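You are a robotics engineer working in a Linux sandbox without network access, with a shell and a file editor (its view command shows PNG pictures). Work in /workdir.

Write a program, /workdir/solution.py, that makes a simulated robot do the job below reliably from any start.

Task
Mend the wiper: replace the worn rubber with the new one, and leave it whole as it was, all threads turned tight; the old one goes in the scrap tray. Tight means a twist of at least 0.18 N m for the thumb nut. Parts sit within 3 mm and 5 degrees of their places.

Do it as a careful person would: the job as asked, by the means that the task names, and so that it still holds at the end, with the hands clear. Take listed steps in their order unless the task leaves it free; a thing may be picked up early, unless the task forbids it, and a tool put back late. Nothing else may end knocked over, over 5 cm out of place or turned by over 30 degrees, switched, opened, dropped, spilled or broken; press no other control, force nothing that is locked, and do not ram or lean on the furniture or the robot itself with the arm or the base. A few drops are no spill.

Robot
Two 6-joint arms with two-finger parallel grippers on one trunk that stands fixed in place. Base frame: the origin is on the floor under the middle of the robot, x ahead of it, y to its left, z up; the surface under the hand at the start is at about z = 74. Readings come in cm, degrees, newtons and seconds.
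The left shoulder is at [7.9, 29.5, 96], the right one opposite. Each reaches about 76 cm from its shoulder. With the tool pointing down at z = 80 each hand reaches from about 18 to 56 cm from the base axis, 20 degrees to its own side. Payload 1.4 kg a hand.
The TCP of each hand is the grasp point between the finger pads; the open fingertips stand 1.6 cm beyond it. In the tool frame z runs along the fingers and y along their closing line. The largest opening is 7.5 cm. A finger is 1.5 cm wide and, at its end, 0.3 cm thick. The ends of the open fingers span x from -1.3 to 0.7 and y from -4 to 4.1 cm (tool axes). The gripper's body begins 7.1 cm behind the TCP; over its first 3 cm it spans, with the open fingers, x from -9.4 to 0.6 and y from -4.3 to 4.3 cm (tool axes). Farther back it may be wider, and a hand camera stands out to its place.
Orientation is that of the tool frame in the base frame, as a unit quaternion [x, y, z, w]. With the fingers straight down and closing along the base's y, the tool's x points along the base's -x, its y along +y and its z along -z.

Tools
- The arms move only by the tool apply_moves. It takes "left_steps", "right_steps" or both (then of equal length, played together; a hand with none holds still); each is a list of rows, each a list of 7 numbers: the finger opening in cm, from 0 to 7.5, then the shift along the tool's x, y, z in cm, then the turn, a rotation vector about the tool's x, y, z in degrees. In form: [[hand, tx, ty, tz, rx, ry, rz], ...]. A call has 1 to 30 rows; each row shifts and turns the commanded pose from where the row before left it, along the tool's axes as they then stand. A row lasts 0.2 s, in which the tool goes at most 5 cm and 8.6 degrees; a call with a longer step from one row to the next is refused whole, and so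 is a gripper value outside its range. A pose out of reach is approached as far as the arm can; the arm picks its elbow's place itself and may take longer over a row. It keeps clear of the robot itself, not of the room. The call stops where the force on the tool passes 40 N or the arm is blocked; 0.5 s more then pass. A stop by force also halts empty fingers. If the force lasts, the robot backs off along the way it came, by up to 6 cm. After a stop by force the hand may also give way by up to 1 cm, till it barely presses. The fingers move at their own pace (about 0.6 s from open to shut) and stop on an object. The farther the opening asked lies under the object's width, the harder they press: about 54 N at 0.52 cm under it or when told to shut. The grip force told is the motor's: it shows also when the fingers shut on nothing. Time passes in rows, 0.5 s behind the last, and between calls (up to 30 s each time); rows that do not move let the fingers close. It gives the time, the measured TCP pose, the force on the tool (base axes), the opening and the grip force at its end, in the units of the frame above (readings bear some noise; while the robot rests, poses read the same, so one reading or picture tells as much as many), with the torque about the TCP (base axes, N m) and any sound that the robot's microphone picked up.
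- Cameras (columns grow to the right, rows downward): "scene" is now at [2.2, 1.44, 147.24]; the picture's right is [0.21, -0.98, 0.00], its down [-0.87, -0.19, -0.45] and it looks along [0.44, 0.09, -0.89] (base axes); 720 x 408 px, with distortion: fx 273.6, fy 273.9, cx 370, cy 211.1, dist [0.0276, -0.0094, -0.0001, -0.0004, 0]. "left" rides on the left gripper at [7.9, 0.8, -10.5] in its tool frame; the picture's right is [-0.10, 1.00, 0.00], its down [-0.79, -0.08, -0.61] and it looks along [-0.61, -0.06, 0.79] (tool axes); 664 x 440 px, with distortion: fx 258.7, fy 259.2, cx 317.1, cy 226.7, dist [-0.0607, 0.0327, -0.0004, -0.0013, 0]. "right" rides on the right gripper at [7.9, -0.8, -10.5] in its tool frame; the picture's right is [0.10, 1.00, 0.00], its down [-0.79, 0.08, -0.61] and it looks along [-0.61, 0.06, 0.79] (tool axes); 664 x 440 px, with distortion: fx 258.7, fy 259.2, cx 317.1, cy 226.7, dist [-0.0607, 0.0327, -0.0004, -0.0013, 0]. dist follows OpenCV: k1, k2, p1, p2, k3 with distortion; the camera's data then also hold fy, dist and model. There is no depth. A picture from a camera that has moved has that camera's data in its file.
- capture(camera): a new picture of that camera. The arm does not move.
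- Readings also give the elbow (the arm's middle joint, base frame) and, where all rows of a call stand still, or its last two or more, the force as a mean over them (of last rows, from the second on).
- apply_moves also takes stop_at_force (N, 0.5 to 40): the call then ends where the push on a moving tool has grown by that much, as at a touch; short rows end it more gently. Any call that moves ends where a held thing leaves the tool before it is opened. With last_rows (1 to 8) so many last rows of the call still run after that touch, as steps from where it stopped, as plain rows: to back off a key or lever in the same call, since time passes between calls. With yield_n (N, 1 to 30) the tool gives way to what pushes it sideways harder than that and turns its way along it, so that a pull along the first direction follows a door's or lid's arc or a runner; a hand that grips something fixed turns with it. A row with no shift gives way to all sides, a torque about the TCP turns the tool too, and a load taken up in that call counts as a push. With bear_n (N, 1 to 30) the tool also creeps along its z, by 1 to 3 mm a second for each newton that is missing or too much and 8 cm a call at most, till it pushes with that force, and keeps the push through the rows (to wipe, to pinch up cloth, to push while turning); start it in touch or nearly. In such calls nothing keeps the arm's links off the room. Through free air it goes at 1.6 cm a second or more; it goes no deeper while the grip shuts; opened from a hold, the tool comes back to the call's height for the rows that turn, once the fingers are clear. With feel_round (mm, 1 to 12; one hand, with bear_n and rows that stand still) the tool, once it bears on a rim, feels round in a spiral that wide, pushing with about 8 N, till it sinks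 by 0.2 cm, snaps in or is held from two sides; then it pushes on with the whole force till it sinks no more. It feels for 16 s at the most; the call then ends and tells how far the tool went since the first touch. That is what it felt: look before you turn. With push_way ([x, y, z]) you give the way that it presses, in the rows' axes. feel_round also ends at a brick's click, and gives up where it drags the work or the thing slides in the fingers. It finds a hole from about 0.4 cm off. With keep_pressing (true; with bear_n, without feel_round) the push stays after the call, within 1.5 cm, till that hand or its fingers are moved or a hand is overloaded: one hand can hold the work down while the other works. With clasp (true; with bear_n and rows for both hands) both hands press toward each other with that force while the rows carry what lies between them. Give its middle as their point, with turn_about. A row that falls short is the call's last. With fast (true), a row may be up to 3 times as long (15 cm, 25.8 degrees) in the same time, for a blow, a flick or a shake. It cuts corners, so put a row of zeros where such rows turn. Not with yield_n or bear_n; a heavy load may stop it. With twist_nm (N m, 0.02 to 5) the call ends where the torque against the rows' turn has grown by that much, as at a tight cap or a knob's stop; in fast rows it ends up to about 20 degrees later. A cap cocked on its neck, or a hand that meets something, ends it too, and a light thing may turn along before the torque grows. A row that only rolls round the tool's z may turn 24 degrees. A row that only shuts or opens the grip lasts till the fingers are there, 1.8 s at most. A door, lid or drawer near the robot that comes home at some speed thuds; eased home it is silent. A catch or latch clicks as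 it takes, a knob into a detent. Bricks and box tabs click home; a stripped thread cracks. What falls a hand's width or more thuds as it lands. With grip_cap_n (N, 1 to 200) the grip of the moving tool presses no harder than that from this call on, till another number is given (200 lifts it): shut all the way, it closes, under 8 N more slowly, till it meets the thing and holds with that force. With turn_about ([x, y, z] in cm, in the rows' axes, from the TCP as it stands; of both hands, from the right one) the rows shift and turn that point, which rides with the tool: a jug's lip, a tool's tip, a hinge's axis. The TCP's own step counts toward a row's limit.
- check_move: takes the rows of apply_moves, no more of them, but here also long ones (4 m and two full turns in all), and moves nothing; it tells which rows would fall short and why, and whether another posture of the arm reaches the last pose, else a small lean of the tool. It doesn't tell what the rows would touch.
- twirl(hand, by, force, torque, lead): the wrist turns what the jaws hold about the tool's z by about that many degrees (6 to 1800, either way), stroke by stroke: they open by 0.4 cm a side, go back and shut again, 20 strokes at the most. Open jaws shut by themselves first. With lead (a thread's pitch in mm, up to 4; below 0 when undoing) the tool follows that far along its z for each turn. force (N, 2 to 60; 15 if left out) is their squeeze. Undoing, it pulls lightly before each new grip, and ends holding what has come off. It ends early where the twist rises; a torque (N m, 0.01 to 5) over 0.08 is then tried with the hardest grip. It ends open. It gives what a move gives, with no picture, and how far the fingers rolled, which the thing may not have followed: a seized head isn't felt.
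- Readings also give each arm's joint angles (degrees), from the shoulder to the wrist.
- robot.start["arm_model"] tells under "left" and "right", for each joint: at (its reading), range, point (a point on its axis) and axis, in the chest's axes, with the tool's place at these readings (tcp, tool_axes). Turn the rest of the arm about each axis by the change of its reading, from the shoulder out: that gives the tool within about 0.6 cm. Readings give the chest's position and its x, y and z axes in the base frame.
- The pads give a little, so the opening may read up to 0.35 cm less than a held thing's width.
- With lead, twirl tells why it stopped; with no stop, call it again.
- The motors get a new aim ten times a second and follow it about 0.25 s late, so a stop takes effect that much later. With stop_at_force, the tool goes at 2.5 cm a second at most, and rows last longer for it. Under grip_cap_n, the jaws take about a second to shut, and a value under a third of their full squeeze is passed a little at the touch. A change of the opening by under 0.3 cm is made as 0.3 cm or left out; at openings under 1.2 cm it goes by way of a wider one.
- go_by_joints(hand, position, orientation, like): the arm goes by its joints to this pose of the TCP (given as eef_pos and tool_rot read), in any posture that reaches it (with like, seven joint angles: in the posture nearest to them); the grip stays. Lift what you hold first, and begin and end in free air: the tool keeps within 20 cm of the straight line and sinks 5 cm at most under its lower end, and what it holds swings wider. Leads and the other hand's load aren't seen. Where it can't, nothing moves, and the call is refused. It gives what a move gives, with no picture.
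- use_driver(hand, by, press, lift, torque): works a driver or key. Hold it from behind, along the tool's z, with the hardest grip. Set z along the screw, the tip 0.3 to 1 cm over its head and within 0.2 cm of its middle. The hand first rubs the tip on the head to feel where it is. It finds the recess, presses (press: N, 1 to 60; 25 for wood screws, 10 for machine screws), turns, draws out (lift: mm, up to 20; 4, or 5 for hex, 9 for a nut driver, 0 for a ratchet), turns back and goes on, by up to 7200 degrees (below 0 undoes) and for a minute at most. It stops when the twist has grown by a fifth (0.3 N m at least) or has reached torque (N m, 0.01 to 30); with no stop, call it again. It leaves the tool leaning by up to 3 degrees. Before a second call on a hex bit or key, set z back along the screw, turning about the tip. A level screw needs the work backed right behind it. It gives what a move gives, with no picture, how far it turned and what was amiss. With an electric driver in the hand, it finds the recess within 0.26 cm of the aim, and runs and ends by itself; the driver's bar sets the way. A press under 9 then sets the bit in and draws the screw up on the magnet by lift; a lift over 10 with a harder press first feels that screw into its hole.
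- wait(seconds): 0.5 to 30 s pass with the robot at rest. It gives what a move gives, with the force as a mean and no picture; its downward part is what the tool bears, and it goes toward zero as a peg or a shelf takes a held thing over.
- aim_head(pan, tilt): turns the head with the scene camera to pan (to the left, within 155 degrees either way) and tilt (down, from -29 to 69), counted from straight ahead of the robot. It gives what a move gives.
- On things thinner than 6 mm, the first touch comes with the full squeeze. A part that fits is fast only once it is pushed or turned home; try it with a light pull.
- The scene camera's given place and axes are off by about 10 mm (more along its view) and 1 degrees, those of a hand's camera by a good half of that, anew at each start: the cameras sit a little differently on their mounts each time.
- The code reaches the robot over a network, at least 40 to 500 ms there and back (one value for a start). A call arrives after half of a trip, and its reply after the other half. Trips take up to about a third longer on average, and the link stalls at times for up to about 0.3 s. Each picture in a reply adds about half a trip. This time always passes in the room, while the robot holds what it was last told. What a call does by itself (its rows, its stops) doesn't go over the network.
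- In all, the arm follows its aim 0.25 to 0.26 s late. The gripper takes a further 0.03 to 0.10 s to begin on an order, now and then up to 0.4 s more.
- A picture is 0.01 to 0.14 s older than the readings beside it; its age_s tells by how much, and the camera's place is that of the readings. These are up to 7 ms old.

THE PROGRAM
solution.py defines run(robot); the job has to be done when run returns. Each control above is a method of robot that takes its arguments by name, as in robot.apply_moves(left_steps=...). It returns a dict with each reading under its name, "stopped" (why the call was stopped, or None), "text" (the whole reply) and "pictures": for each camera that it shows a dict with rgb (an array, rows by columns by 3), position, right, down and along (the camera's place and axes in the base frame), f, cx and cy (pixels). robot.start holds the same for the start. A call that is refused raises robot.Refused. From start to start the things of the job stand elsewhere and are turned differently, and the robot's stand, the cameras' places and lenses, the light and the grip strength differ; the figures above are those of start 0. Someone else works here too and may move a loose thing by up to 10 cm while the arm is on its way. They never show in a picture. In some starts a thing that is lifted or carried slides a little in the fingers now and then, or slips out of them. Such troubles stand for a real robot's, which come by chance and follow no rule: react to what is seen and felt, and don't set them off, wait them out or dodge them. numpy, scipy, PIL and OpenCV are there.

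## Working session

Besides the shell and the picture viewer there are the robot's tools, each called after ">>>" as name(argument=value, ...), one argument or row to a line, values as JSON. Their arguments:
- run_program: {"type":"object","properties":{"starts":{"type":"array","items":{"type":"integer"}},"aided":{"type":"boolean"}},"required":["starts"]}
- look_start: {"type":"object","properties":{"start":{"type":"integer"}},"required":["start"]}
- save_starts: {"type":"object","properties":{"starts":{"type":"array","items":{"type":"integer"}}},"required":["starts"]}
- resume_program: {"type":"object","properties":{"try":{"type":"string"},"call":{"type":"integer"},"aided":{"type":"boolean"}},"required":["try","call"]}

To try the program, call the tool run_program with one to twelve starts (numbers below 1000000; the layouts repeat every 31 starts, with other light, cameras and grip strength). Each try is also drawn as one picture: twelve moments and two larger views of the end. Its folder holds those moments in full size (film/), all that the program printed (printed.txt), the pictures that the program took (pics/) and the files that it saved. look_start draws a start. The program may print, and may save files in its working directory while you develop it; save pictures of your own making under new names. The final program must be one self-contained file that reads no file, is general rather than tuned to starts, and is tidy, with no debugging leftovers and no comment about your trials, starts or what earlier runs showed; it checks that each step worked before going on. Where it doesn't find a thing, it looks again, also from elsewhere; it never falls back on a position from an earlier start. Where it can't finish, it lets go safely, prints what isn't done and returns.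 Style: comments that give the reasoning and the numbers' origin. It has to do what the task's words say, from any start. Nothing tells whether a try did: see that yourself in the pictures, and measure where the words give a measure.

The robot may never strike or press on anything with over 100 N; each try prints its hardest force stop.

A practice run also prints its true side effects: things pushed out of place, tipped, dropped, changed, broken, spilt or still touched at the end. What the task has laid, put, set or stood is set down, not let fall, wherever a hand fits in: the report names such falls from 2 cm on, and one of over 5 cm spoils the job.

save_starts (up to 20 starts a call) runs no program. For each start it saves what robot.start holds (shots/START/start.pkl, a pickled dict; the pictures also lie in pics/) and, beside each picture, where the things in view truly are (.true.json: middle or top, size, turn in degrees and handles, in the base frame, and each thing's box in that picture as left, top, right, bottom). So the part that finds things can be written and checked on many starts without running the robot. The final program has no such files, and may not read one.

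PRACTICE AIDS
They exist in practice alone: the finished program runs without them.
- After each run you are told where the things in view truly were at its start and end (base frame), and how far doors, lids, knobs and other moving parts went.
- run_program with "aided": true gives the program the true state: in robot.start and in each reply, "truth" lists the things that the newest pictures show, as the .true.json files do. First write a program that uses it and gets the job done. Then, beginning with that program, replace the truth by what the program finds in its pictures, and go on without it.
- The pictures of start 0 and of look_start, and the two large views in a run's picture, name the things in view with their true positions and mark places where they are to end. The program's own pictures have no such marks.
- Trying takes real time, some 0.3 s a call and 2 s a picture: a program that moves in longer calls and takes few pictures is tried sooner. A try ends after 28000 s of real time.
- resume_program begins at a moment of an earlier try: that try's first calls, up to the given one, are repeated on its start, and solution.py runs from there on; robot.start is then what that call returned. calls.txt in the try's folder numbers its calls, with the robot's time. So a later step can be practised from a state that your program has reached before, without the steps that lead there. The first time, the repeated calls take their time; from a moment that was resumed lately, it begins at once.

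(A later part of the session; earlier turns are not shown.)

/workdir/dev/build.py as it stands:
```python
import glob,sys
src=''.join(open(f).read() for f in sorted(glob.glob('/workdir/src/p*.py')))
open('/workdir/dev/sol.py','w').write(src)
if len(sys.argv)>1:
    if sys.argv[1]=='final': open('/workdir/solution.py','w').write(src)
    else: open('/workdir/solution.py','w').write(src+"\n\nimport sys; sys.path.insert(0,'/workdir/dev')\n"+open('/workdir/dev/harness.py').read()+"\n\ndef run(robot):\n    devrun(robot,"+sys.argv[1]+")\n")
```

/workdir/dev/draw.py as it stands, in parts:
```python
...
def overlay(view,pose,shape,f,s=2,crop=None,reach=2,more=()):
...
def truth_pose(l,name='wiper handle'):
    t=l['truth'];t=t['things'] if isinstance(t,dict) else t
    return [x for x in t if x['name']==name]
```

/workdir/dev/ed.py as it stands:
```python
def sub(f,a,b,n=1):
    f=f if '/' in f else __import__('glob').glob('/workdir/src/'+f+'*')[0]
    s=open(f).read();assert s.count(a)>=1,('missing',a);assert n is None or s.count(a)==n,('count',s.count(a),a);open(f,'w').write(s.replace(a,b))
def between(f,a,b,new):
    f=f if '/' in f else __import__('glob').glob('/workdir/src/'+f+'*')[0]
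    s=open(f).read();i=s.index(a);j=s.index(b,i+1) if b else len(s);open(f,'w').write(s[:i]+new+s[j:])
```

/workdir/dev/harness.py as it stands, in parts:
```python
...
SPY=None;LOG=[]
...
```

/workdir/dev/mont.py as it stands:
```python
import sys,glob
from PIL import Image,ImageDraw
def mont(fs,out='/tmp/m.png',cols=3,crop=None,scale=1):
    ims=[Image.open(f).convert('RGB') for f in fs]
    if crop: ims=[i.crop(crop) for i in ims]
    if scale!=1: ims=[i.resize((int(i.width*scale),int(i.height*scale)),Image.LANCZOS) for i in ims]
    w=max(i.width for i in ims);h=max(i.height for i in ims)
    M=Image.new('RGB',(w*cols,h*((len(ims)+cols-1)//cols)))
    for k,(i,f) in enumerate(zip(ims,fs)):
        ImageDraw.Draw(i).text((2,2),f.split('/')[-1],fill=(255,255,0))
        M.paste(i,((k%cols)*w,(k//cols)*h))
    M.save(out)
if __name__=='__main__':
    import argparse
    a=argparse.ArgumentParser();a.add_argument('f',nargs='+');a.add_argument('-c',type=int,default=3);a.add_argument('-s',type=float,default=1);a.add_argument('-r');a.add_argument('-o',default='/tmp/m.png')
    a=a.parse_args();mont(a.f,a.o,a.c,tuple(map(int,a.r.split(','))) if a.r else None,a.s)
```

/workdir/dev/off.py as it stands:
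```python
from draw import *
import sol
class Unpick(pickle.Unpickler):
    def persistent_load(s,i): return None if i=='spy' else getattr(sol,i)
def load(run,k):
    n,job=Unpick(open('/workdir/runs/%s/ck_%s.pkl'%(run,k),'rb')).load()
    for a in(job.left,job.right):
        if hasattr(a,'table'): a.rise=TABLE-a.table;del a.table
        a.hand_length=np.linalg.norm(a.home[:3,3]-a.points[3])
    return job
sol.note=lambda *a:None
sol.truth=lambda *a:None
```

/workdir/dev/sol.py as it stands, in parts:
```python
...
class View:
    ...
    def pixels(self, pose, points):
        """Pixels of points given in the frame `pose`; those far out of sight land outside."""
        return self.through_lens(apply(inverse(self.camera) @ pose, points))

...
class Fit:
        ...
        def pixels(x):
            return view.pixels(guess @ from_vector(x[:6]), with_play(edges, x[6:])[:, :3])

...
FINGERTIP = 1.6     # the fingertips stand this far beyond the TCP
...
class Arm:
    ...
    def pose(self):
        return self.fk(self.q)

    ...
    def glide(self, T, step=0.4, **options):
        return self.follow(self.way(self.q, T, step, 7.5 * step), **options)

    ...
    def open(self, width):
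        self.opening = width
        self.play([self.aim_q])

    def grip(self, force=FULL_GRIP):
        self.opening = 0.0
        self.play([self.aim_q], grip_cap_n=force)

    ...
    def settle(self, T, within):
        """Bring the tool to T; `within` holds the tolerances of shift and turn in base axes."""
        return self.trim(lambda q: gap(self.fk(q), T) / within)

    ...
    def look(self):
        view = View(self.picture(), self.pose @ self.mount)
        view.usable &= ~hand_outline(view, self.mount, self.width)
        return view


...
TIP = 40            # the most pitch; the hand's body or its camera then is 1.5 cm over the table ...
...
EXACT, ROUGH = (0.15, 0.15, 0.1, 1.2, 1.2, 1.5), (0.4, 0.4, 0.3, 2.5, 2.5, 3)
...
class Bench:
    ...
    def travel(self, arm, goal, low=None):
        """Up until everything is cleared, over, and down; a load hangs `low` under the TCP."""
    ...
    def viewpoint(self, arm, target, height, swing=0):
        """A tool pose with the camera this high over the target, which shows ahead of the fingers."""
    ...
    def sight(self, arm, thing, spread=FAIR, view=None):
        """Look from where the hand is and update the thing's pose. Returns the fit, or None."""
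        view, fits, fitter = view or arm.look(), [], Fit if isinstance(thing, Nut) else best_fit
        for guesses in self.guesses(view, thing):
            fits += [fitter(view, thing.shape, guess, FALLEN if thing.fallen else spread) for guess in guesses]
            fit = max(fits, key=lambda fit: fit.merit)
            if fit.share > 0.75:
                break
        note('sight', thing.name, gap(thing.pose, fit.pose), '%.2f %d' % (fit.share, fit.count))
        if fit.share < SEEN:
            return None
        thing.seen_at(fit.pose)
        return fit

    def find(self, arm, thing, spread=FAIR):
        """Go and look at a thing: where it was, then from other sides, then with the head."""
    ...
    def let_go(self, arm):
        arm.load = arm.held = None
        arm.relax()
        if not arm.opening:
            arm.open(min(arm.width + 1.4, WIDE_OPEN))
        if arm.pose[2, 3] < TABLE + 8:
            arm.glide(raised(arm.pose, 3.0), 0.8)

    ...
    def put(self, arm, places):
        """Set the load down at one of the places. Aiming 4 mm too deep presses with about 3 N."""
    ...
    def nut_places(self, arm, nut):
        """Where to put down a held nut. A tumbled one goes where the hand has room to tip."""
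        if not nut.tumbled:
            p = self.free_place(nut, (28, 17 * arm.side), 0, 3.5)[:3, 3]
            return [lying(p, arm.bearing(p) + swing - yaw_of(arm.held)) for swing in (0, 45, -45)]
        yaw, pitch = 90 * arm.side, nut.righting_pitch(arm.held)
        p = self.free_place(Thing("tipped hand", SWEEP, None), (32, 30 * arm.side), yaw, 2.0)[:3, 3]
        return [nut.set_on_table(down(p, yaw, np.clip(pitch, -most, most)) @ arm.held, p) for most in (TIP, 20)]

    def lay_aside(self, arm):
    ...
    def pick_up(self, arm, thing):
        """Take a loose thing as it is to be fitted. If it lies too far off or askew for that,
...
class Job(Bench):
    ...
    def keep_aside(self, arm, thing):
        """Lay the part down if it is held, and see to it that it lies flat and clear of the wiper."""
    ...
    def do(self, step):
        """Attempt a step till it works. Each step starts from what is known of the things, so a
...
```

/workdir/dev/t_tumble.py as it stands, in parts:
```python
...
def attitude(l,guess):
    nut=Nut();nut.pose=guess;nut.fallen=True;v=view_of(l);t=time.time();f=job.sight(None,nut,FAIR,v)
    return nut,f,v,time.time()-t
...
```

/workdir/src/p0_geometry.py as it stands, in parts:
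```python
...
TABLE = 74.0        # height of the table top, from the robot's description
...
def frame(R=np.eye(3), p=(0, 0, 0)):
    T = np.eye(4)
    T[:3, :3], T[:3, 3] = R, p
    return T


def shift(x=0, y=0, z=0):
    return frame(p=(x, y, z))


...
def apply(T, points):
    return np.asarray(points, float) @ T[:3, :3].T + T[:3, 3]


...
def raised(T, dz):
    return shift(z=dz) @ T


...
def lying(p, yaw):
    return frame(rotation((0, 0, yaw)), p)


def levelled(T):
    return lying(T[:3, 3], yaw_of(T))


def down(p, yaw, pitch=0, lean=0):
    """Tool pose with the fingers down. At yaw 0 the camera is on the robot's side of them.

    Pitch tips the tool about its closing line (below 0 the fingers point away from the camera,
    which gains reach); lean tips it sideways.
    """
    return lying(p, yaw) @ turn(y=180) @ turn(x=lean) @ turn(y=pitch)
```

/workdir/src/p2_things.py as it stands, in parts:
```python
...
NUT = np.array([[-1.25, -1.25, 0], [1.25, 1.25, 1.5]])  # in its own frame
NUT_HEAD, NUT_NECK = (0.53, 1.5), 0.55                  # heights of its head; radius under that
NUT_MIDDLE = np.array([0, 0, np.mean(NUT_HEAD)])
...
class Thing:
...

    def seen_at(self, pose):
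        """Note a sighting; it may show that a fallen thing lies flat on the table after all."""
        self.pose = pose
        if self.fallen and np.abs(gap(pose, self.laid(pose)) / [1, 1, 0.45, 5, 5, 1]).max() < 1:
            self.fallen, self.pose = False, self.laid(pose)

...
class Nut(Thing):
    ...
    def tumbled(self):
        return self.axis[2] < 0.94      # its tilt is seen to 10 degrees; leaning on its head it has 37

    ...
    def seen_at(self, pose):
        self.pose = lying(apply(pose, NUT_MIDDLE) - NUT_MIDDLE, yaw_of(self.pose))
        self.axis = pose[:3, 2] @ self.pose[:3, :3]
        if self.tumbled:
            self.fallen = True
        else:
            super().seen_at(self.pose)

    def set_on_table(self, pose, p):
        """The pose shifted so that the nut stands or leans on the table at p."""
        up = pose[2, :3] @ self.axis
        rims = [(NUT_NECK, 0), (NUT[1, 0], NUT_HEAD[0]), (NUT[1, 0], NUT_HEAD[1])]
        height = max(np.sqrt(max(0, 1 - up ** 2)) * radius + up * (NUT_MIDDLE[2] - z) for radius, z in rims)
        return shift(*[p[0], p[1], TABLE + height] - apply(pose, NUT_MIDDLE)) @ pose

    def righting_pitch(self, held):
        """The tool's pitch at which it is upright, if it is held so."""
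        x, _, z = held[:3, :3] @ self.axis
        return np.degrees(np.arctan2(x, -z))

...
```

View /tmp/m.png

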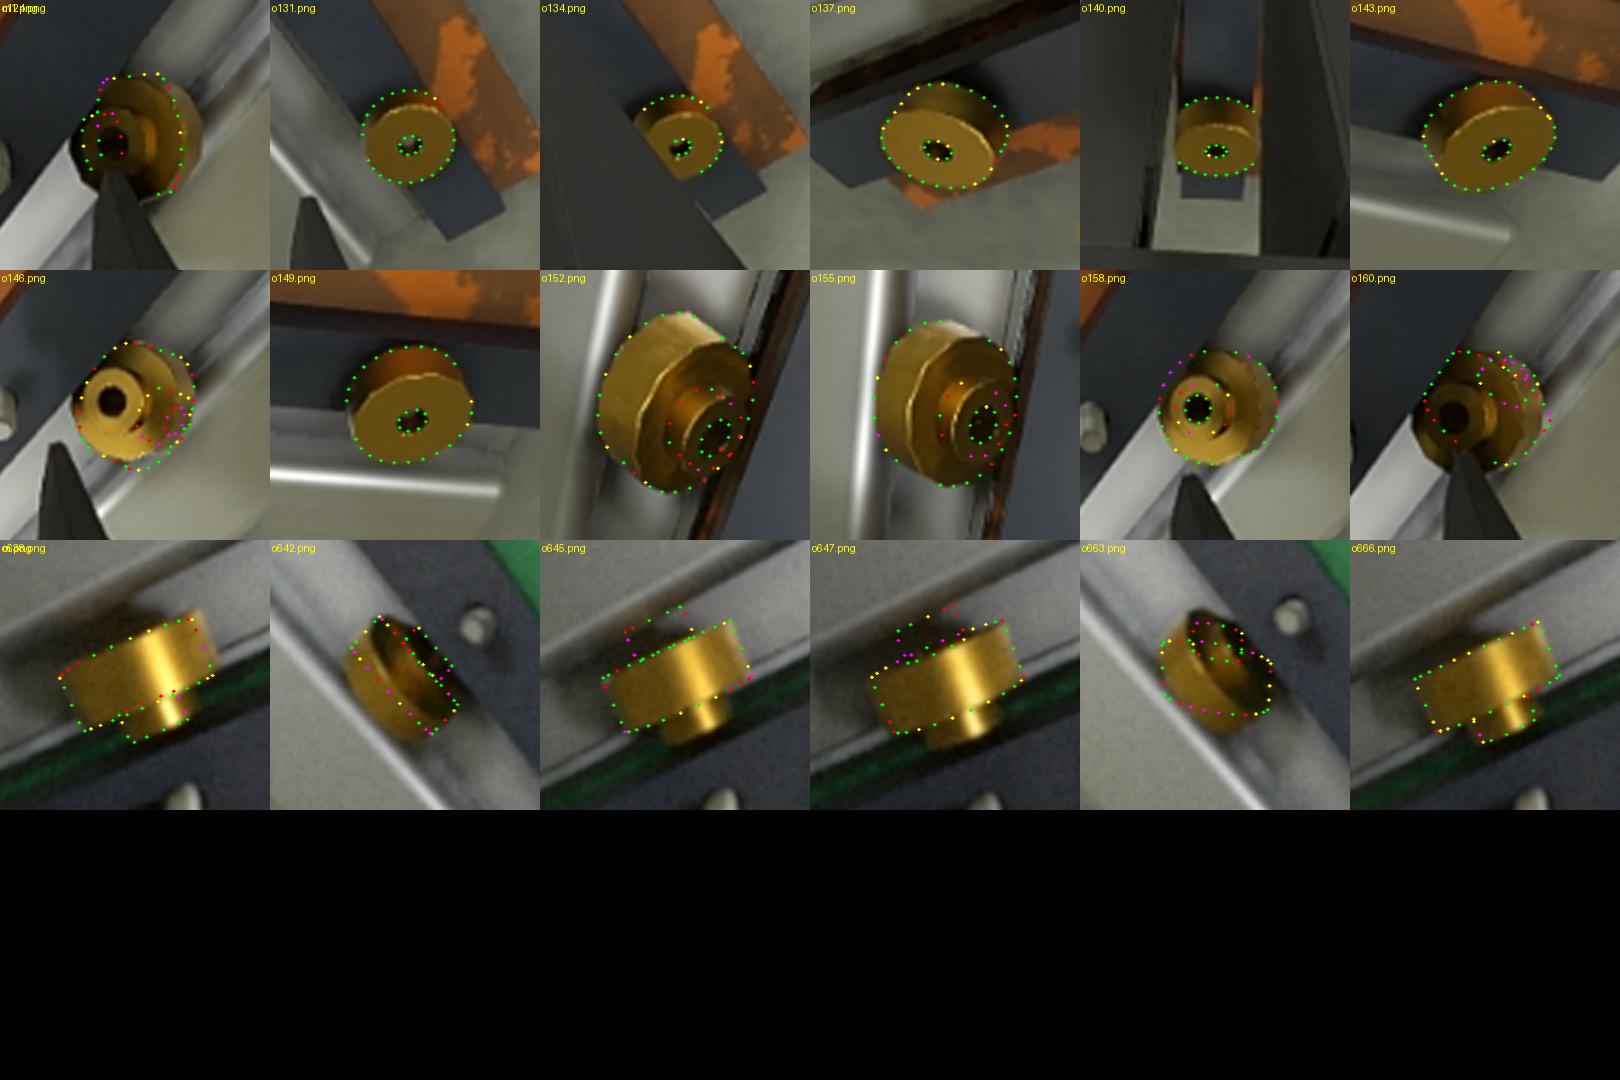

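```bash
cd /workdir/dev; python3 - <<'E'
from ed import *
sub('p2','(0.53, 1.5), 0.55 ','(0.53, 1.5), 0.63 ')
E
cat > a5.py <<'E'
# tumble the nut on purpose and collect views of it
arm,nut=job.right,job.nuts[6]
def tr():
    SPY.capture(camera=arm.name)
    return min([x for x in SPY.truth if x['name']=='thumb nut'],key=lambda x:np.linalg.norm(np.array(x['centre'][:2])-nut.pose[:2,3]))
def views(tag):
    SPY.stage=tag
    for h,s in((21,0),(28,40),(13,-60),(13,0),(13,60)):
        T=job.viewpoint(arm,nut.middle,h,s)
        if T is None: continue
        job.travel(arm,T);arm.look();LOG[-1]['guess']=nut.pose.copy()
    t=tr();print(tag,t['centre'],t['tilt']);SPY.stage='x';return t
def turn_over(p0,p1,z):
    p=nut.pose[:3,3].copy();arm.opening=4.5
    T=down((p[0],p[1],z),-90,p0)@shift(z=-FINGERTIP)
    job.travel(arm,raised(T,3));arm.glide(T);arm.settle(T,ROUGH);arm.grip();print('w',arm.width)
    arm.glide(raised(arm.pose,2));T=down((p[0],p[1],74.9),-90,p1)@shift(z=-FINGERTIP)
    arm.glide(raised(T,2),0.6);arm.glide(T);job.let_go(arm)
def locate():
    t=tr();nut.pose=lying((*(np.array(t['centre'][:2])+off),74),0)
job.pick_up(arm,nut);job.put(arm,[lying((31,-30,74),0)]);job.find(arm,nut)
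off=nut.pose[:2,3]-tr()['centre'][:2]
for k,(p0,p1,z) in enumerate(((-20,20,74.5),(-30,30,74.6),(-40,40,74.7))):
    turn_over(p0,p1,z);job.travel(arm,job.viewpoint(arm,nut.middle,21));locate();views('t%d'%k)
nut.fallen=True;SPY.stage='rec';print(job.do(lambda:job.keep_aside(arm,nut)),tr())
E
cd ..; python3 dev/build.py "first=0,last=3,after='a5.py'"
```

```text
(no output)
```

>>> run_program(
  starts=[10,18,21,26],
  aided=true,
)

```text
start 10: the program ran to its end; ended at 470 s after 303 calls; force stops 0; side effects: none; picture: runs/057_start10/film.png
truly, at the start (base frame, cm): wiper handle middle [40.7, -1.1, 75.8], turned -90.0 degrees; new rubber middle [51.9, -28.2, 75.0], turned -125.0 degrees; clamp bar middle [37.7, -1.1, 76.0], turned -90.0 degrees; thumb nut middle [37.7, 4.9, 77.2], turned -90.0 degrees; thumb nut middle [37.7, -7.1, 77.2], turned -90.0 degrees; worn rubber middle [36.7, -1.1, 75.0], turned -90.0 degrees; scrap top [53.3, 24.6, 74.4], turned -79.0 degrees; spare rubber board middle [52.0, -22.3, 74.3], turned -94.0 degrees; scrap tray middle [53.3, 24.6, 75.1], turned -79.0 degrees
truly, at the end (base frame, cm): wiper handle middle [35.1, 0.5, 75.8], turned -90.0 degrees; new rubber middle [51.9, -28.2, 75.0], turned -125.0 degrees; clamp bar middle [32.1, 0.5, 76.0], turned -90.0 degrees; thumb nut middle [32.0, 6.5, 77.2], turned -90.0 degrees; thumb nut middle [27.2, -16.5, 74.7], turned -126.0 degrees; worn rubber middle [31.1, 0.5, 75.0], turned -90.0 degrees; scrap top [53.3, 24.6, 74.4], turned -79.0 degrees; spare rubber board middle [52.0, -22.3, 74.3], turned -94.0 degrees; scrap tray middle [53.3, 24.6, 75.1], turned -79.0 degrees
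w 2.31
t0 [30.2, -29.9, 75.0] 42
w 2.31
t1 [30.1, -30.2, 75.2] 90
w 2.31
t2 [30.2, -31.3, 74.7] 180
None {'name': 'thumb nut', 'centre': [27.2, -16.5, 74.7], 'size': [2.6, 2.6, 1.5], 'yaw': -126.0, 'tilt': 0, 'foot_top_z': [74.0, 75.5]}

start 18: the program ran to its end; ended at 555 s after 304 calls; force stops 0; side effects: none; picture: runs/057_start18/film.png
truly, at the start (base frame, cm): wiper handle middle [47.3, 3.4, 75.8], turned -154.0 degrees; new rubber middle [57.8, -22.2, 75.0], turned -28.0 degrees; clamp bar middle [46.0, 6.1, 76.0], turned -154.0 degrees; thumb nut middle [51.4, 8.7, 77.2], turned -154.0 degrees; thumb nut middle [40.6, 3.5, 77.2], turned -154.0 degrees; worn rubber middle [45.6, 7.0, 75.0], turned -154.0 degrees; scrap top [62.6, 24.4, 74.4], turned -96.0 degrees; scrap tray middle [62.6, 24.4, 75.1], turned -96.0 degrees; spare rubber board middle [61.7, -29.0, 74.3], turned -84.0 degrees
truly, at the end (base frame, cm): wiper handle middle [35.4, -0.5, 75.8], turned -93.0 degrees; new rubber middle [57.8, -22.2, 75.0], turned -28.0 degrees; clamp bar middle [32.4, -0.3, 76.0], turned -93.0 degrees; thumb nut middle [32.8, 5.6, 77.2], turned -93.0 degrees; thumb nut middle [28.1, -16.7, 74.7], turned -129.0 degrees; worn rubber middle [31.5, -0.3, 75.0], turned -93.0 degrees; scrap top [62.6, 24.4, 74.4], turned -96.0 degrees; spare rubber board middle [61.7, -29.0, 74.3], turned -84.0 degrees; scrap tray middle [62.6, 24.4, 75.1], turned -96.0 degrees
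w 2.3
t0 [31.5, -30.7, 75.0] 42
w 2.3
t1 [31.7, -31.2, 75.2] 90
w 2.32
t2 [31.9, -31.8, 75.0] 169
None {'name': 'thumb nut', 'centre': [28.1, -16.7, 74.7], 'size': [2.6, 2.6, 1.5], 'yaw': -129.0, 'tilt': 0, 'foot_top_z': [74.0, 75.5]}

start 21: the program ran to its end; ended at 295 s after 154 calls; force stops 0; side effects: none; picture: runs/057_start21/film.png
truly, at the start (base frame, cm): wiper handle middle [57.2, 6.0, 75.8], turned -119.0 degrees; new rubber middle [45.3, -18.5, 75.0], turned -7.0 degrees; clamp bar middle [54.6, 7.4, 76.0], turned -119.0 degrees; thumb nut middle [57.5, 12.7, 77.2], turned -119.0 degrees; thumb nut middle [51.7, 2.2, 77.2], turned -119.0 degrees; worn rubber middle [53.8, 7.9, 75.0], turned -119.0 degrees; scrap top [52.9, 32.3, 74.4], turned -93.0 degrees; scrap tray middle [52.9, 32.3, 75.1], turned -93.0 degrees; spare rubber board middle [54.1, -21.3, 74.3], turned -86.0 degrees
truly, at the end (base frame, cm): wiper handle middle [35.2, -0.1, 75.8], turned -92.0 degrees; new rubber middle [45.3, -18.5, 75.0], turned -7.0 degrees; clamp bar middle [32.2, 0.0, 76.0], turned -92.0 degrees; thumb nut middle [32.4, 6.0, 77.2], turned -92.0 degrees; thumb nut middle [30.8, -24.1, 74.7], turned -130.0 degrees; worn rubber middle [31.3, 0.0, 75.0], turned -92.0 degrees; scrap top [52.9, 32.3, 74.4], turned -93.0 degrees; spare rubber board middle [54.1, -21.3, 74.3], turned -86.0 degrees; scrap tray middle [52.9, 32.3, 75.1], turned -93.0 degrees
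FAILED x Stuck('the right hand is stopped or has lost the thumb nut')

start 26: the program ran to its end; ended at 483 s after 293 calls; force stops 0; side effects: none; picture: runs/057_start26/film.png
truly, at the start (base frame, cm): wiper handle middle [48.9, 1.2, 75.8], turned -50.0 degrees; new rubber middle [52.4, -27.2, 75.0], turned -64.0 degrees; clamp bar middle [46.6, -0.7, 76.0], turned -50.0 degrees; thumb nut middle [42.7, 3.9, 77.2], turned -50.0 degrees; thumb nut middle [50.5, -5.3, 77.2], turned -50.0 degrees; worn rubber middle [45.9, -1.3, 75.0], turned -50.0 degrees; scrap top [53.0, 25.2, 74.4], turned -83.0 degrees; spare rubber board middle [52.5, -23.8, 74.3], turned -80.0 degrees; scrap tray middle [53.0, 25.2, 75.1], turned -83.0 degrees
truly, at the end (base frame, cm): wiper handle middle [35.4, -0.7, 75.8], turned -90.0 degrees; new rubber middle [52.4, -27.2, 75.0], turned -64.0 degrees; clamp bar middle [32.4, -0.7, 76.0], turned -90.0 degrees; thumb nut middle [32.4, 5.3, 77.2], turned -90.0 degrees; thumb nut middle [29.6, -16.3, 74.7], turned 54.0 degrees; worn rubber middle [31.5, -0.7, 75.0], turned -90.0 degrees; scrap top [53.0, 25.2, 74.4], turned -83.0 degrees; spare rubber board middle [52.5, -23.8, 74.3], turned -80.0 degrees; scrap tray middle [53.0, 25.2, 75.1], turned -83.0 degrees
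w 2.31
t0 [32.8, -29.9, 75.0] 42
w 2.31
t1 [32.8, -30.2, 75.2] 90
w 2.31
t2 [33.0, -30.9, 74.7] 180
None {'name': 'thumb nut', 'centre': [29.6, -16.3, 74.7], 'size': [2.6, 2.6, 1.5], 'yaw': 54.0, 'tilt': 0, 'foot_top_z': [74.0, 75.5]}
```

```bash
cd /workdir; for s in 10 18 26; do echo == $s; sed -n '/== end 3/,$p' runs/057_start$s/notes.txt | tail -n +10 | cut -c1-175; done; tail -8 runs/057_start21/notes.txt | cut -c1-200
```

```text
== 10
== 18
== 26
143|278 sight thumb nut [ 0.08 -0.09 -0.   -0.01  0.    0.  ] 0.84 27
145|281 sight thumb nut [-0.06 -0.03  0.11  0.03  0.02  0.  ] 0.91 29
149|287 sight thumb nut [-0.17  0.03 -0.    0.04  0.01 -0.  ] 0.94 30
149|287 touch [-0.13 -0.1  -0.   -0.3   0.07 -0.02]
150|289 took thumb nut 2.32 [ 0.13  0.09  0.02  0.28 -0.04 -0.03]
152|291 load thumb nut [ 0.01  0.02 -0.08  0.04  0.82 -0.  ] 1.00 22
   > 154 apply_moves stopped in row 7 (right hand): the held thing left the tool; the commanded pose is now the measured one
154|295 FAILED Stuck('the right hand is stopped or has lost the thumb nut') play:876 < ease:906 < follow:932 < travel:1105 < carry:1316 < put:1331 < <module>:21
```

```bash
cd /workdir; for s in 10 18 26; do echo == $s; awk '/== end/{f=1} f' runs/057_start$s/notes.txt | tail -n +10 | grep -vE "touch|load" | cut -c1-175; done
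```

```text
== 10
159|265 put thumb nut [-0.23 -0.01 -0.01 -0.02  0.63 -0.06]
164|270 sight thumb nut [-0.03  0.1  -0.13 -0.   -0.03  0.  ] 0.78 25
233|376 sight thumb nut [  -0.02   -0.19    1.63   -0.01 -176.87   -3.6 ] 0.75 33
   T; wiper [35.1, 0.5, 75.8] y-90 t0; thumb [32.0, 6.5, 77.2] y-90 t0; thumb [30.2, -31.3, 74.7] y157 t180
235|380 sight thumb nut [   0.28   -0.03    1.72   -0.02 -175.44   -0.9 ] 0.80 35
235|380 stray [-0.08  0.01 -1.  ] [ 30.66 -32.08  73.3 ] [ 30.66 -31.05  75.06 104.02 104.15 -37.86] 139.40502027843988
   T; thumb [32.0, 6.5, 77.2] y-90 t0; thumb [30.2, -31.3, 74.7] y157 t180
237|384 sight thumb nut [ -0.08   0.88   2.55   1.32 175.88 -12.79] 0.57 31
239|389 sight thumb nut [  -0.13   -0.11    1.88   -0.64 -177.81    9.93] 0.61 33
251|406 took thumb nut 2.29 [-0.07  0.22  0.41 -0.82  0.85 -0.29]
258|416 put thumb nut [-0.   -0.   -0.26  0.41 -0.45  0.17]
263|423 sight thumb nut [  1.48  -3.82  -1.93 -55.63  -1.   170.89] 0.78 25
263|423 stray [-0.59  0.01  0.81] [ 31.9  -32.87  72.88] [ 31.9  -32.87  75.01  -1.38 179.99   0.  ] 36.06805248287915
   T; thumb [32.0, 6.5, 77.2] y-90 t0; thumb [30.7, -32.0, 74.7] y-157 t0
265|426 sight thumb nut [-0.54  0.08  0.88 -0.67 -0.15 -0.  ] 0.91 29
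267|428 sight thumb nut [-0.18  0.14 -0.01 -0.    0.01 -0.  ] 0.91 29
269|432 took thumb nut 2.31 [-0.05 -0.09 -0.1   0.05  0.38 -0.12]
276|441 put thumb nut [-0.31 -0.12 -0.03 -0.5   0.89  0.17]
281|446 sight thumb nut [-0.   -0.02 -0.1   0.   -0.    0.  ] 0.81 26
283|448 sight thumb nut [ 0.18 -0.05 -0.09 -0.01 -0.    0.  ] 0.88 28
285|450 sight thumb nut [-0.08  0.01  0.15  0.    0.02  0.  ] 0.97 31
289|455 sight thumb nut [-0.13 -0.05 -0.03 -0.06  0.07  0.  ] 0.91 29
290|456 took thumb nut 2.31 [0.19 0.15 0.03 0.04 0.22 0.1 ]
297|464 put thumb nut [-0.31 -0.09 -0.01 -0.43  0.61  0.24]
302|469 sight thumb nut [-0.11 -0.02 -0.04  0.01  0.02 -0.  ] 0.94 30
   T; wiper [35.1, 0.5, 75.8] y-90 t0; thumb [32.0, 6.5, 77.2] y-90 t0; thumb [27.2, -16.5, 74.7] y-126 t0
== 18
149|290 put thumb nut [ 0.04 -0.09 -0.04 -0.13  0.03  0.2 ]
154|296 sight thumb nut [0.14 0.02 0.   0.   0.02 0.  ] 0.91 29
224|424 sight thumb nut [  0.21  -0.32   0.83   0.01 174.85  -1.36] 0.84 37
   T; wiper [35.4, -0.5, 75.8] y-93 t0; thumb [32.8, 5.6, 77.2] y-93 t0; thumb [31.9, -31.8, 75.0] y160 t169
226|427 sight thumb nut [ -0.08   0.05   1.8    0.   176.42  -0.62] 0.82 36
226|427 stray [ 0.06 -0.01 -1.  ] [ 31.97 -32.26  72.58] [  31.9   -33.28   74.33 -107.74 -101.18  -39.22] -139.82472562840218
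   T; thumb [32.8, 5.6, 77.2] y-93 t0; thumb [31.9, -31.8, 75.0] y160 t169
228|431 sight thumb nut [ -0.79   0.31   3.38  -0.   179.26  -1.43] 0.89 39
230|435 sight thumb nut [   0.27   -0.      1.82    0.   -179.66    0.48] 0.86 38
242|455 took thumb nut 2.29 [-0.15 -0.05  0.55 -0.23  1.05 -0.08]
249|466 put thumb nut [-0.34  0.11  0.02 -0.51  1.04  0.74]
254|474 sight thumb nut [ -0.     2.24   0.01  55.91  91.93 -85.98] 0.96 44
254|474 stray [-0.45 -0.89 -0.06] [ 31.7  -29.66  74.07] [  31.7   -30.69   75.83 -103.62 -104.46  -37.71] -53.550032993494845
   T; thumb [32.8, 5.6, 77.2] y-93 t0; thumb [31.9, -29.2, 75.2] y-179 t90
256|480 sight thumb nut [ -0.34   1.19  -0.25  53.38  88.41 -89.72] 0.87 33
258|483 sight thumb nut [  0.09   1.13   1.4   54.27  91.01 -87.37] 0.85 34
270|502 took thumb nut 2.3 [-0.06 -0.12  1.19  0.49  1.04 -0.03]
277|514 put thumb nut [-0.13  0.15 -0.47  0.33  0.44  0.35]
282|522 sight thumb nut [-0.1   2.32 -0.45  0.63 -0.96 -0.  ] 0.91 29
284|526 sight thumb nut [ 0.06  0.09 -0.03 -0.01  0.01  0.  ] 0.97 31
286|529 sight thumb nut [-0.05 -0.    0.02 -0.    0.07  0.  ] 0.94 30
290|535 sight thumb nut [-0.07 -0.12 -0.   -0.03  0.    0.  ] 0.97 31
291|537 took thumb nut 2.34 [ 0.    0.03  0.   -0.1   0.3  -0.25]
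298|548 put thumb nut [-0.17  0.08 -0.02  0.15  0.32  0.08]
303|554 sight thumb nut [ 0.11  0.08  0.05 -0.    0.01 -0.  ] 0.91 29
   T; wiper [35.4, -0.5, 75.8] y-93 t0; thumb [32.8, 5.6, 77.2] y-93 t0; thumb [28.1, -16.7, 74.7] y-129 t0
== 26
149|253 put thumb nut [ 0.   -0.03 -0.15 -0.14  0.35  0.23]
154|259 sight thumb nut [ 0.03  0.11 -0.12 -0.02 -0.    0.  ] 0.78 25
223|369 sight thumb nut [   0.01   -0.27    1.47   -0.   -174.87   -1.55] 0.70 31
   T; wiper [35.4, -0.7, 75.8] y-90 t0; thumb [32.4, 5.3, 77.2] y-90 t0; thumb [33.0, -30.9, 74.7] y157 t180
225|373 sight thumb nut [   0.11   -0.06    2.15   -0.02 -175.97   -2.78] 0.73 32
225|373 stray [-0.07  0.03 -1.  ] [ 31.19 -31.59  73.56] [ 31.19 -30.56  75.32 104.27 103.96 -37.95] 138.20211447416477
   T; thumb [32.4, 5.3, 77.2] y-90 t0; thumb [33.0, -30.9, 74.7] y157 t180
227|379 sight thumb nut [  -0.2     0.16    1.97    0.19 -179.12    0.59] 0.72 39
229|384 sight thumb nut [   0.13    0.38    2.1     0.19 -178.89    7.5 ] 0.59 32
241|403 took thumb nut 2.28 [-0.13 -0.05  0.38 -0.9   0.84  0.02]
248|413 put thumb nut [ 0.05  0.29  0.78  1.98  0.53 -0.77]
253|420 sight thumb nut [ -0.25  -2.64  -0.28 -83.33 -90.4  -68.58] 0.74 34
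253|420 stray [-0.18 -0.92 -0.35] [ 29.92 -31.4   73.65] [  30.04  -30.38   75.41   97.36 -109.07   35.44] -70.70176085867841
   T; thumb [32.4, 5.3, 77.2] y-90 t0; thumb [31.5, -30.8, 75.2] y-180 t90
255|426 sight thumb nut [ -0.45  -0.96   1.44 -68.14 -74.48 -71.62] 0.92 36
257|429 sight thumb nut [  0.13  -1.03   1.22 -69.3  -76.06 -70.67] 0.85 33
259|434 took thumb nut 2.31 [-0.06  0.09  0.13  0.4   0.4  -0.36]
266|447 put thumb nut [-0.    0.16 -0.16  0.47  0.17  0.09]
271|454 sight thumb nut [ 0.11  1.7  -1.04 -0.15  0.85 -0.01] 0.78 25
273|458 sight thumb nut [ 0.01  0.09 -0.17 -0.03 -0.    0.  ] 0.84 27
275|461 sight thumb nut [-0.01 -0.    0.12 -0.01  0.03 -0.  ] 0.91 29
279|466 sight thumb nut [-0.09 -0.07 -0.02  0.01  0.09  0.  ] 0.97 31
280|468 took thumb nut 2.31 [ 0.11  0.03  0.04 -0.14  0.41  0.02]
287|477 put thumb nut [-0.05  0.12 -0.15 -0.18  0.44  0.11]
292|482 sight thumb nut [ 0.03  0.12 -0.11 -0.01 -0.    0.  ] 0.88 28
   T; wiper [35.4, -0.7, 75.8] y-90 t0; thumb [32.4, 5.3, 77.2] y-90 t0; thumb [29.6, -16.3, 74.7] y54 t0
```

```bash
cd /workdir/dev; python3 - <<'E'
from ed import *
sub('p2','''    def seen_at(self, pose):
        """Note''','''    def seen_at(self, pose, eye):
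        """Note''')
between('p2','''    def seen_at(self, pose):
        self.pose = lying(apply''','    def righting_pitch','''    def seen_at(self, pose, eye):
        """Its size tells how far off it is only to a centimetre. Unless it is well over the
        table, it is where the line of sight meets the height at which it would lie there."""
        middle, level = apply(pose, NUT_MIDDLE), levelled(self.pose)
        self.axis = pose[:3, 2] @ level[:3, :3]
        self.fallen = self.fallen or self.tumbled
        height = self.lying_height(level)
        if self.fallen and middle[2] < height + 0.7:
            middle = eye + (middle - eye) * (eye[2] - height) / (eye[2] - middle[2])
            self.fallen = self.tumbled
        self.pose = frame(level[:3, :3], middle - NUT_MIDDLE)

    def lying_height(self, pose):
        """The height of its head's middle when it is on the table, turned like this pose."""
        up = pose[2, :3] @ self.axis
        rims = [(NUT_NECK, 0), (NUT[1, 0], NUT_HEAD[0]), (NUT[1, 0], NUT_HEAD[1])]
        return TABLE + max(np.sqrt(abs(1 - up ** 2)) * radius + up * (NUT_MIDDLE[2] - z) for radius, z in rims)

''')
sub('p2','leaning on its head it has 37','leaning on its head it has 42')
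sub('p4','thing.seen_at(fit.pose)','thing.seen_at(fit.pose, view.camera[:3, 3])')
sub('p4','''        return [nut.set_on_table(down(p, yaw, np.clip(pitch, -most, most)) @ arm.held, p) for most in (TIP, 20)]
''','''        poses = [down(p, yaw, np.clip(pitch, -most, most)) @ arm.held for most in (TIP, 20)]
        return [shift(*[p[0], p[1], nut.lying_height(T)] - apply(T, NUT_MIDDLE)) @ T for T in poses]
''')
E
python3 build.py; cat > t_tumble2.py <<'E'
from t_tumble import *
rng=np.random.default_rng(0);fs=[];bad=0;N=0
for r in sys.argv[1:]:
    L=pickle.load(open('/workdir/runs/%s/log.pkl'%r,'rb'));row=[]
    for l in L:
        g=l.get('guess')
        if g is None:
            s=[s for s in l.get('sights',[]) if s['thing']=='thumb nut' and l['stage']=='rec' and s['fit']]
            if not s: continue
            g=lying(apply(s[0]['fit'][0],NUT_MIDDLE)*[1,1,0]+[0,0,74],0)
        nut,f,v,t=attitude(l,shift(*rng.normal(size=3)*[.7,.7,0])@g)
        tr=min(truth_pose(l,'thumb nut'),key=lambda x:np.linalg.norm(np.array(x['centre'][:2])-g[:2,3]))
        tilt=np.degrees(np.arccos(nut.axis[2]));N+=1
        row.append('%d:%d/%.0f(%.2f)'%(l['n'],tr['tilt'],tilt,f.share if f else 0))
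        if abs(tilt-tr['tilt'])>20 or not f:
            bad+=1;row[-1]+='!!'
            if f: c=v.pixels(f.pose,NUT_MIDDLE);fs.append(overlay(v,f.pose,nut.shape,'/tmp/%s_%d.png'%(r[-2:],l['n']),s=3,crop=(c[0]-40,c[1]-40,c[0]+40,c[1]+40)))
    print(r,*row)
print(bad,'of',N)
if fs: mont(fs,cols=6)
E
python3 t_tumble2.py 057_start10 057_start18 057_start26
```

```text
057_start10 178:42/43(0.82) 180:42/45(0.88) 182:42/41(0.92) 184:42/42(0.97) 186:42/42(1.00) 200:90/89(0.98) 202:90/89(1.00) 204:90/90(0.78) 206:90/90(0.89) 208:90/90(0.97) 222:180/179(0.70) 224:180/176(0.77) 226:180/179(0.75) 228:180/179(0.70) 230:180/179(0.89) 233:180/176(0.75) 235:180/175(0.80) 237:180/171(0.57) 239:180/6(0.60)!! 263:0/35(0.88)!! 265:0/1(0.84) 267:0/2(0.91) 281:0/1(0.81) 283:0/4(0.91) 285:0/1(0.97) 289:0/1(0.91) 302:0/2(0.94)Traceback (most recent call last):
  File "/workdir/dev/t_tumble2.py", line 12, in <module>
    tr=min(truth_pose(l,'thumb nut'),key=lambda x:np.linalg.norm(np.array(x['centre'][:2])-g[:2,3]))
ValueError: min() iterable argument is empty
```

View /tmp/m.png

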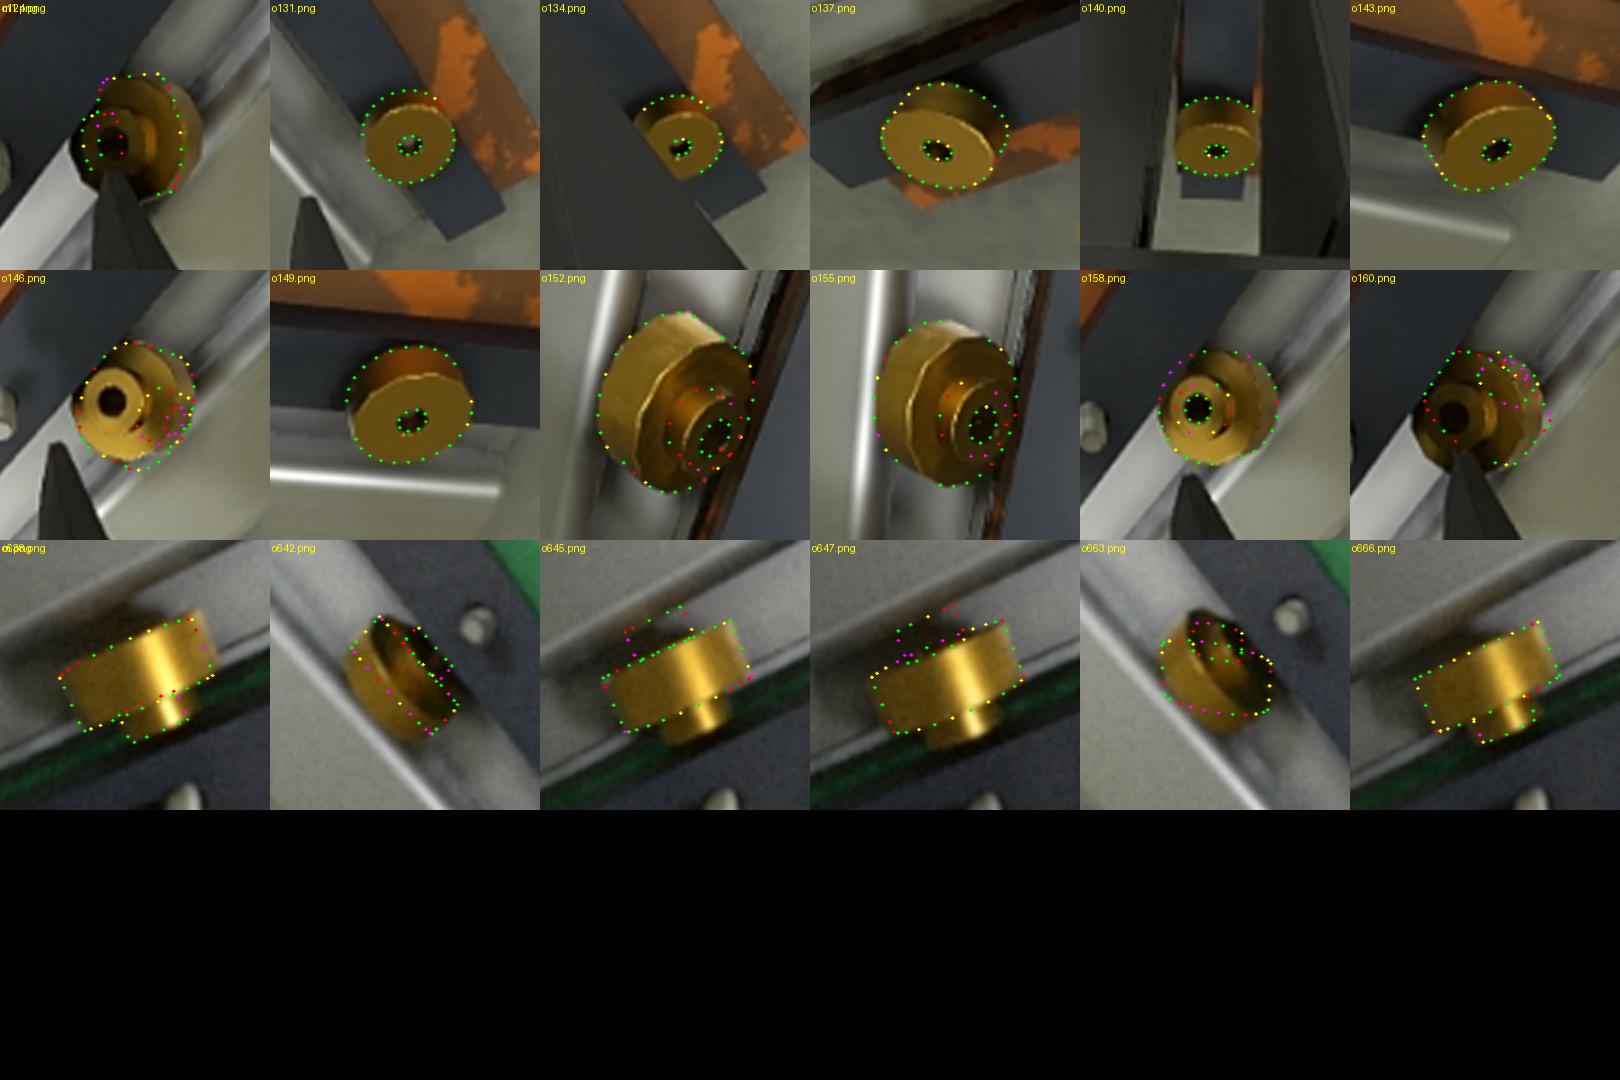

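```bash
cd /workdir/dev; python3 - <<'E'
from ed import *
sub('/workdir/dev/t_tumble2.py',"        nut,f,v,t=attitude","        if not truth_pose(l,'thumb nut'): continue\n        nut,f,v,t=attitude")
E
python3 t_tumble2.py 057_start10 057_start18 057_start26 | tail -3 && python3 -c "
from PIL import Image
im=Image.open('/tmp/m.png');print(im.size)"
```

```text
057_start18 168:42/43(1.00) 170:42/43(0.97) 172:42/43(0.97) 174:42/42(1.00) 176:42/42(0.97) 190:90/89(1.00) 192:90/89(0.97) 194:90/89(0.83) 196:90/89(0.96) 198:90/90(1.00) 254:90/90(0.93) 256:90/90(0.93) 258:90/93(0.95) 282:0/6(0.81) 284:0/1(0.94) 286:0/2(1.00) 290:0/2(1.00) 303:0/0(0.94)
057_start26 168:42/46(0.89) 170:42/47(0.88) 172:42/43(0.85) 174:42/43(0.97) 176:42/41(1.00) 190:90/90(0.98) 192:90/90(0.97) 194:90/90(0.80) 196:90/90(0.96) 198:90/90(1.00) 212:180/176(0.70) 214:180/177(0.82) 216:180/178(0.77) 218:180/178(0.73) 220:180/178(0.93) 223:180/11(1.00)!! 225:180/8(0.94)!! 227:180/10(0.66)!! 229:180/131(0.59)!! 253:90/92(0.97) 255:90/92(0.92) 257:90/90(0.81) 271:0/43(0.78)!! 273:0/5(0.88) 275:0/2(0.88) 279:0/3(0.97) 292:0/2(0.88)
7 of 72
(1440, 480)
```

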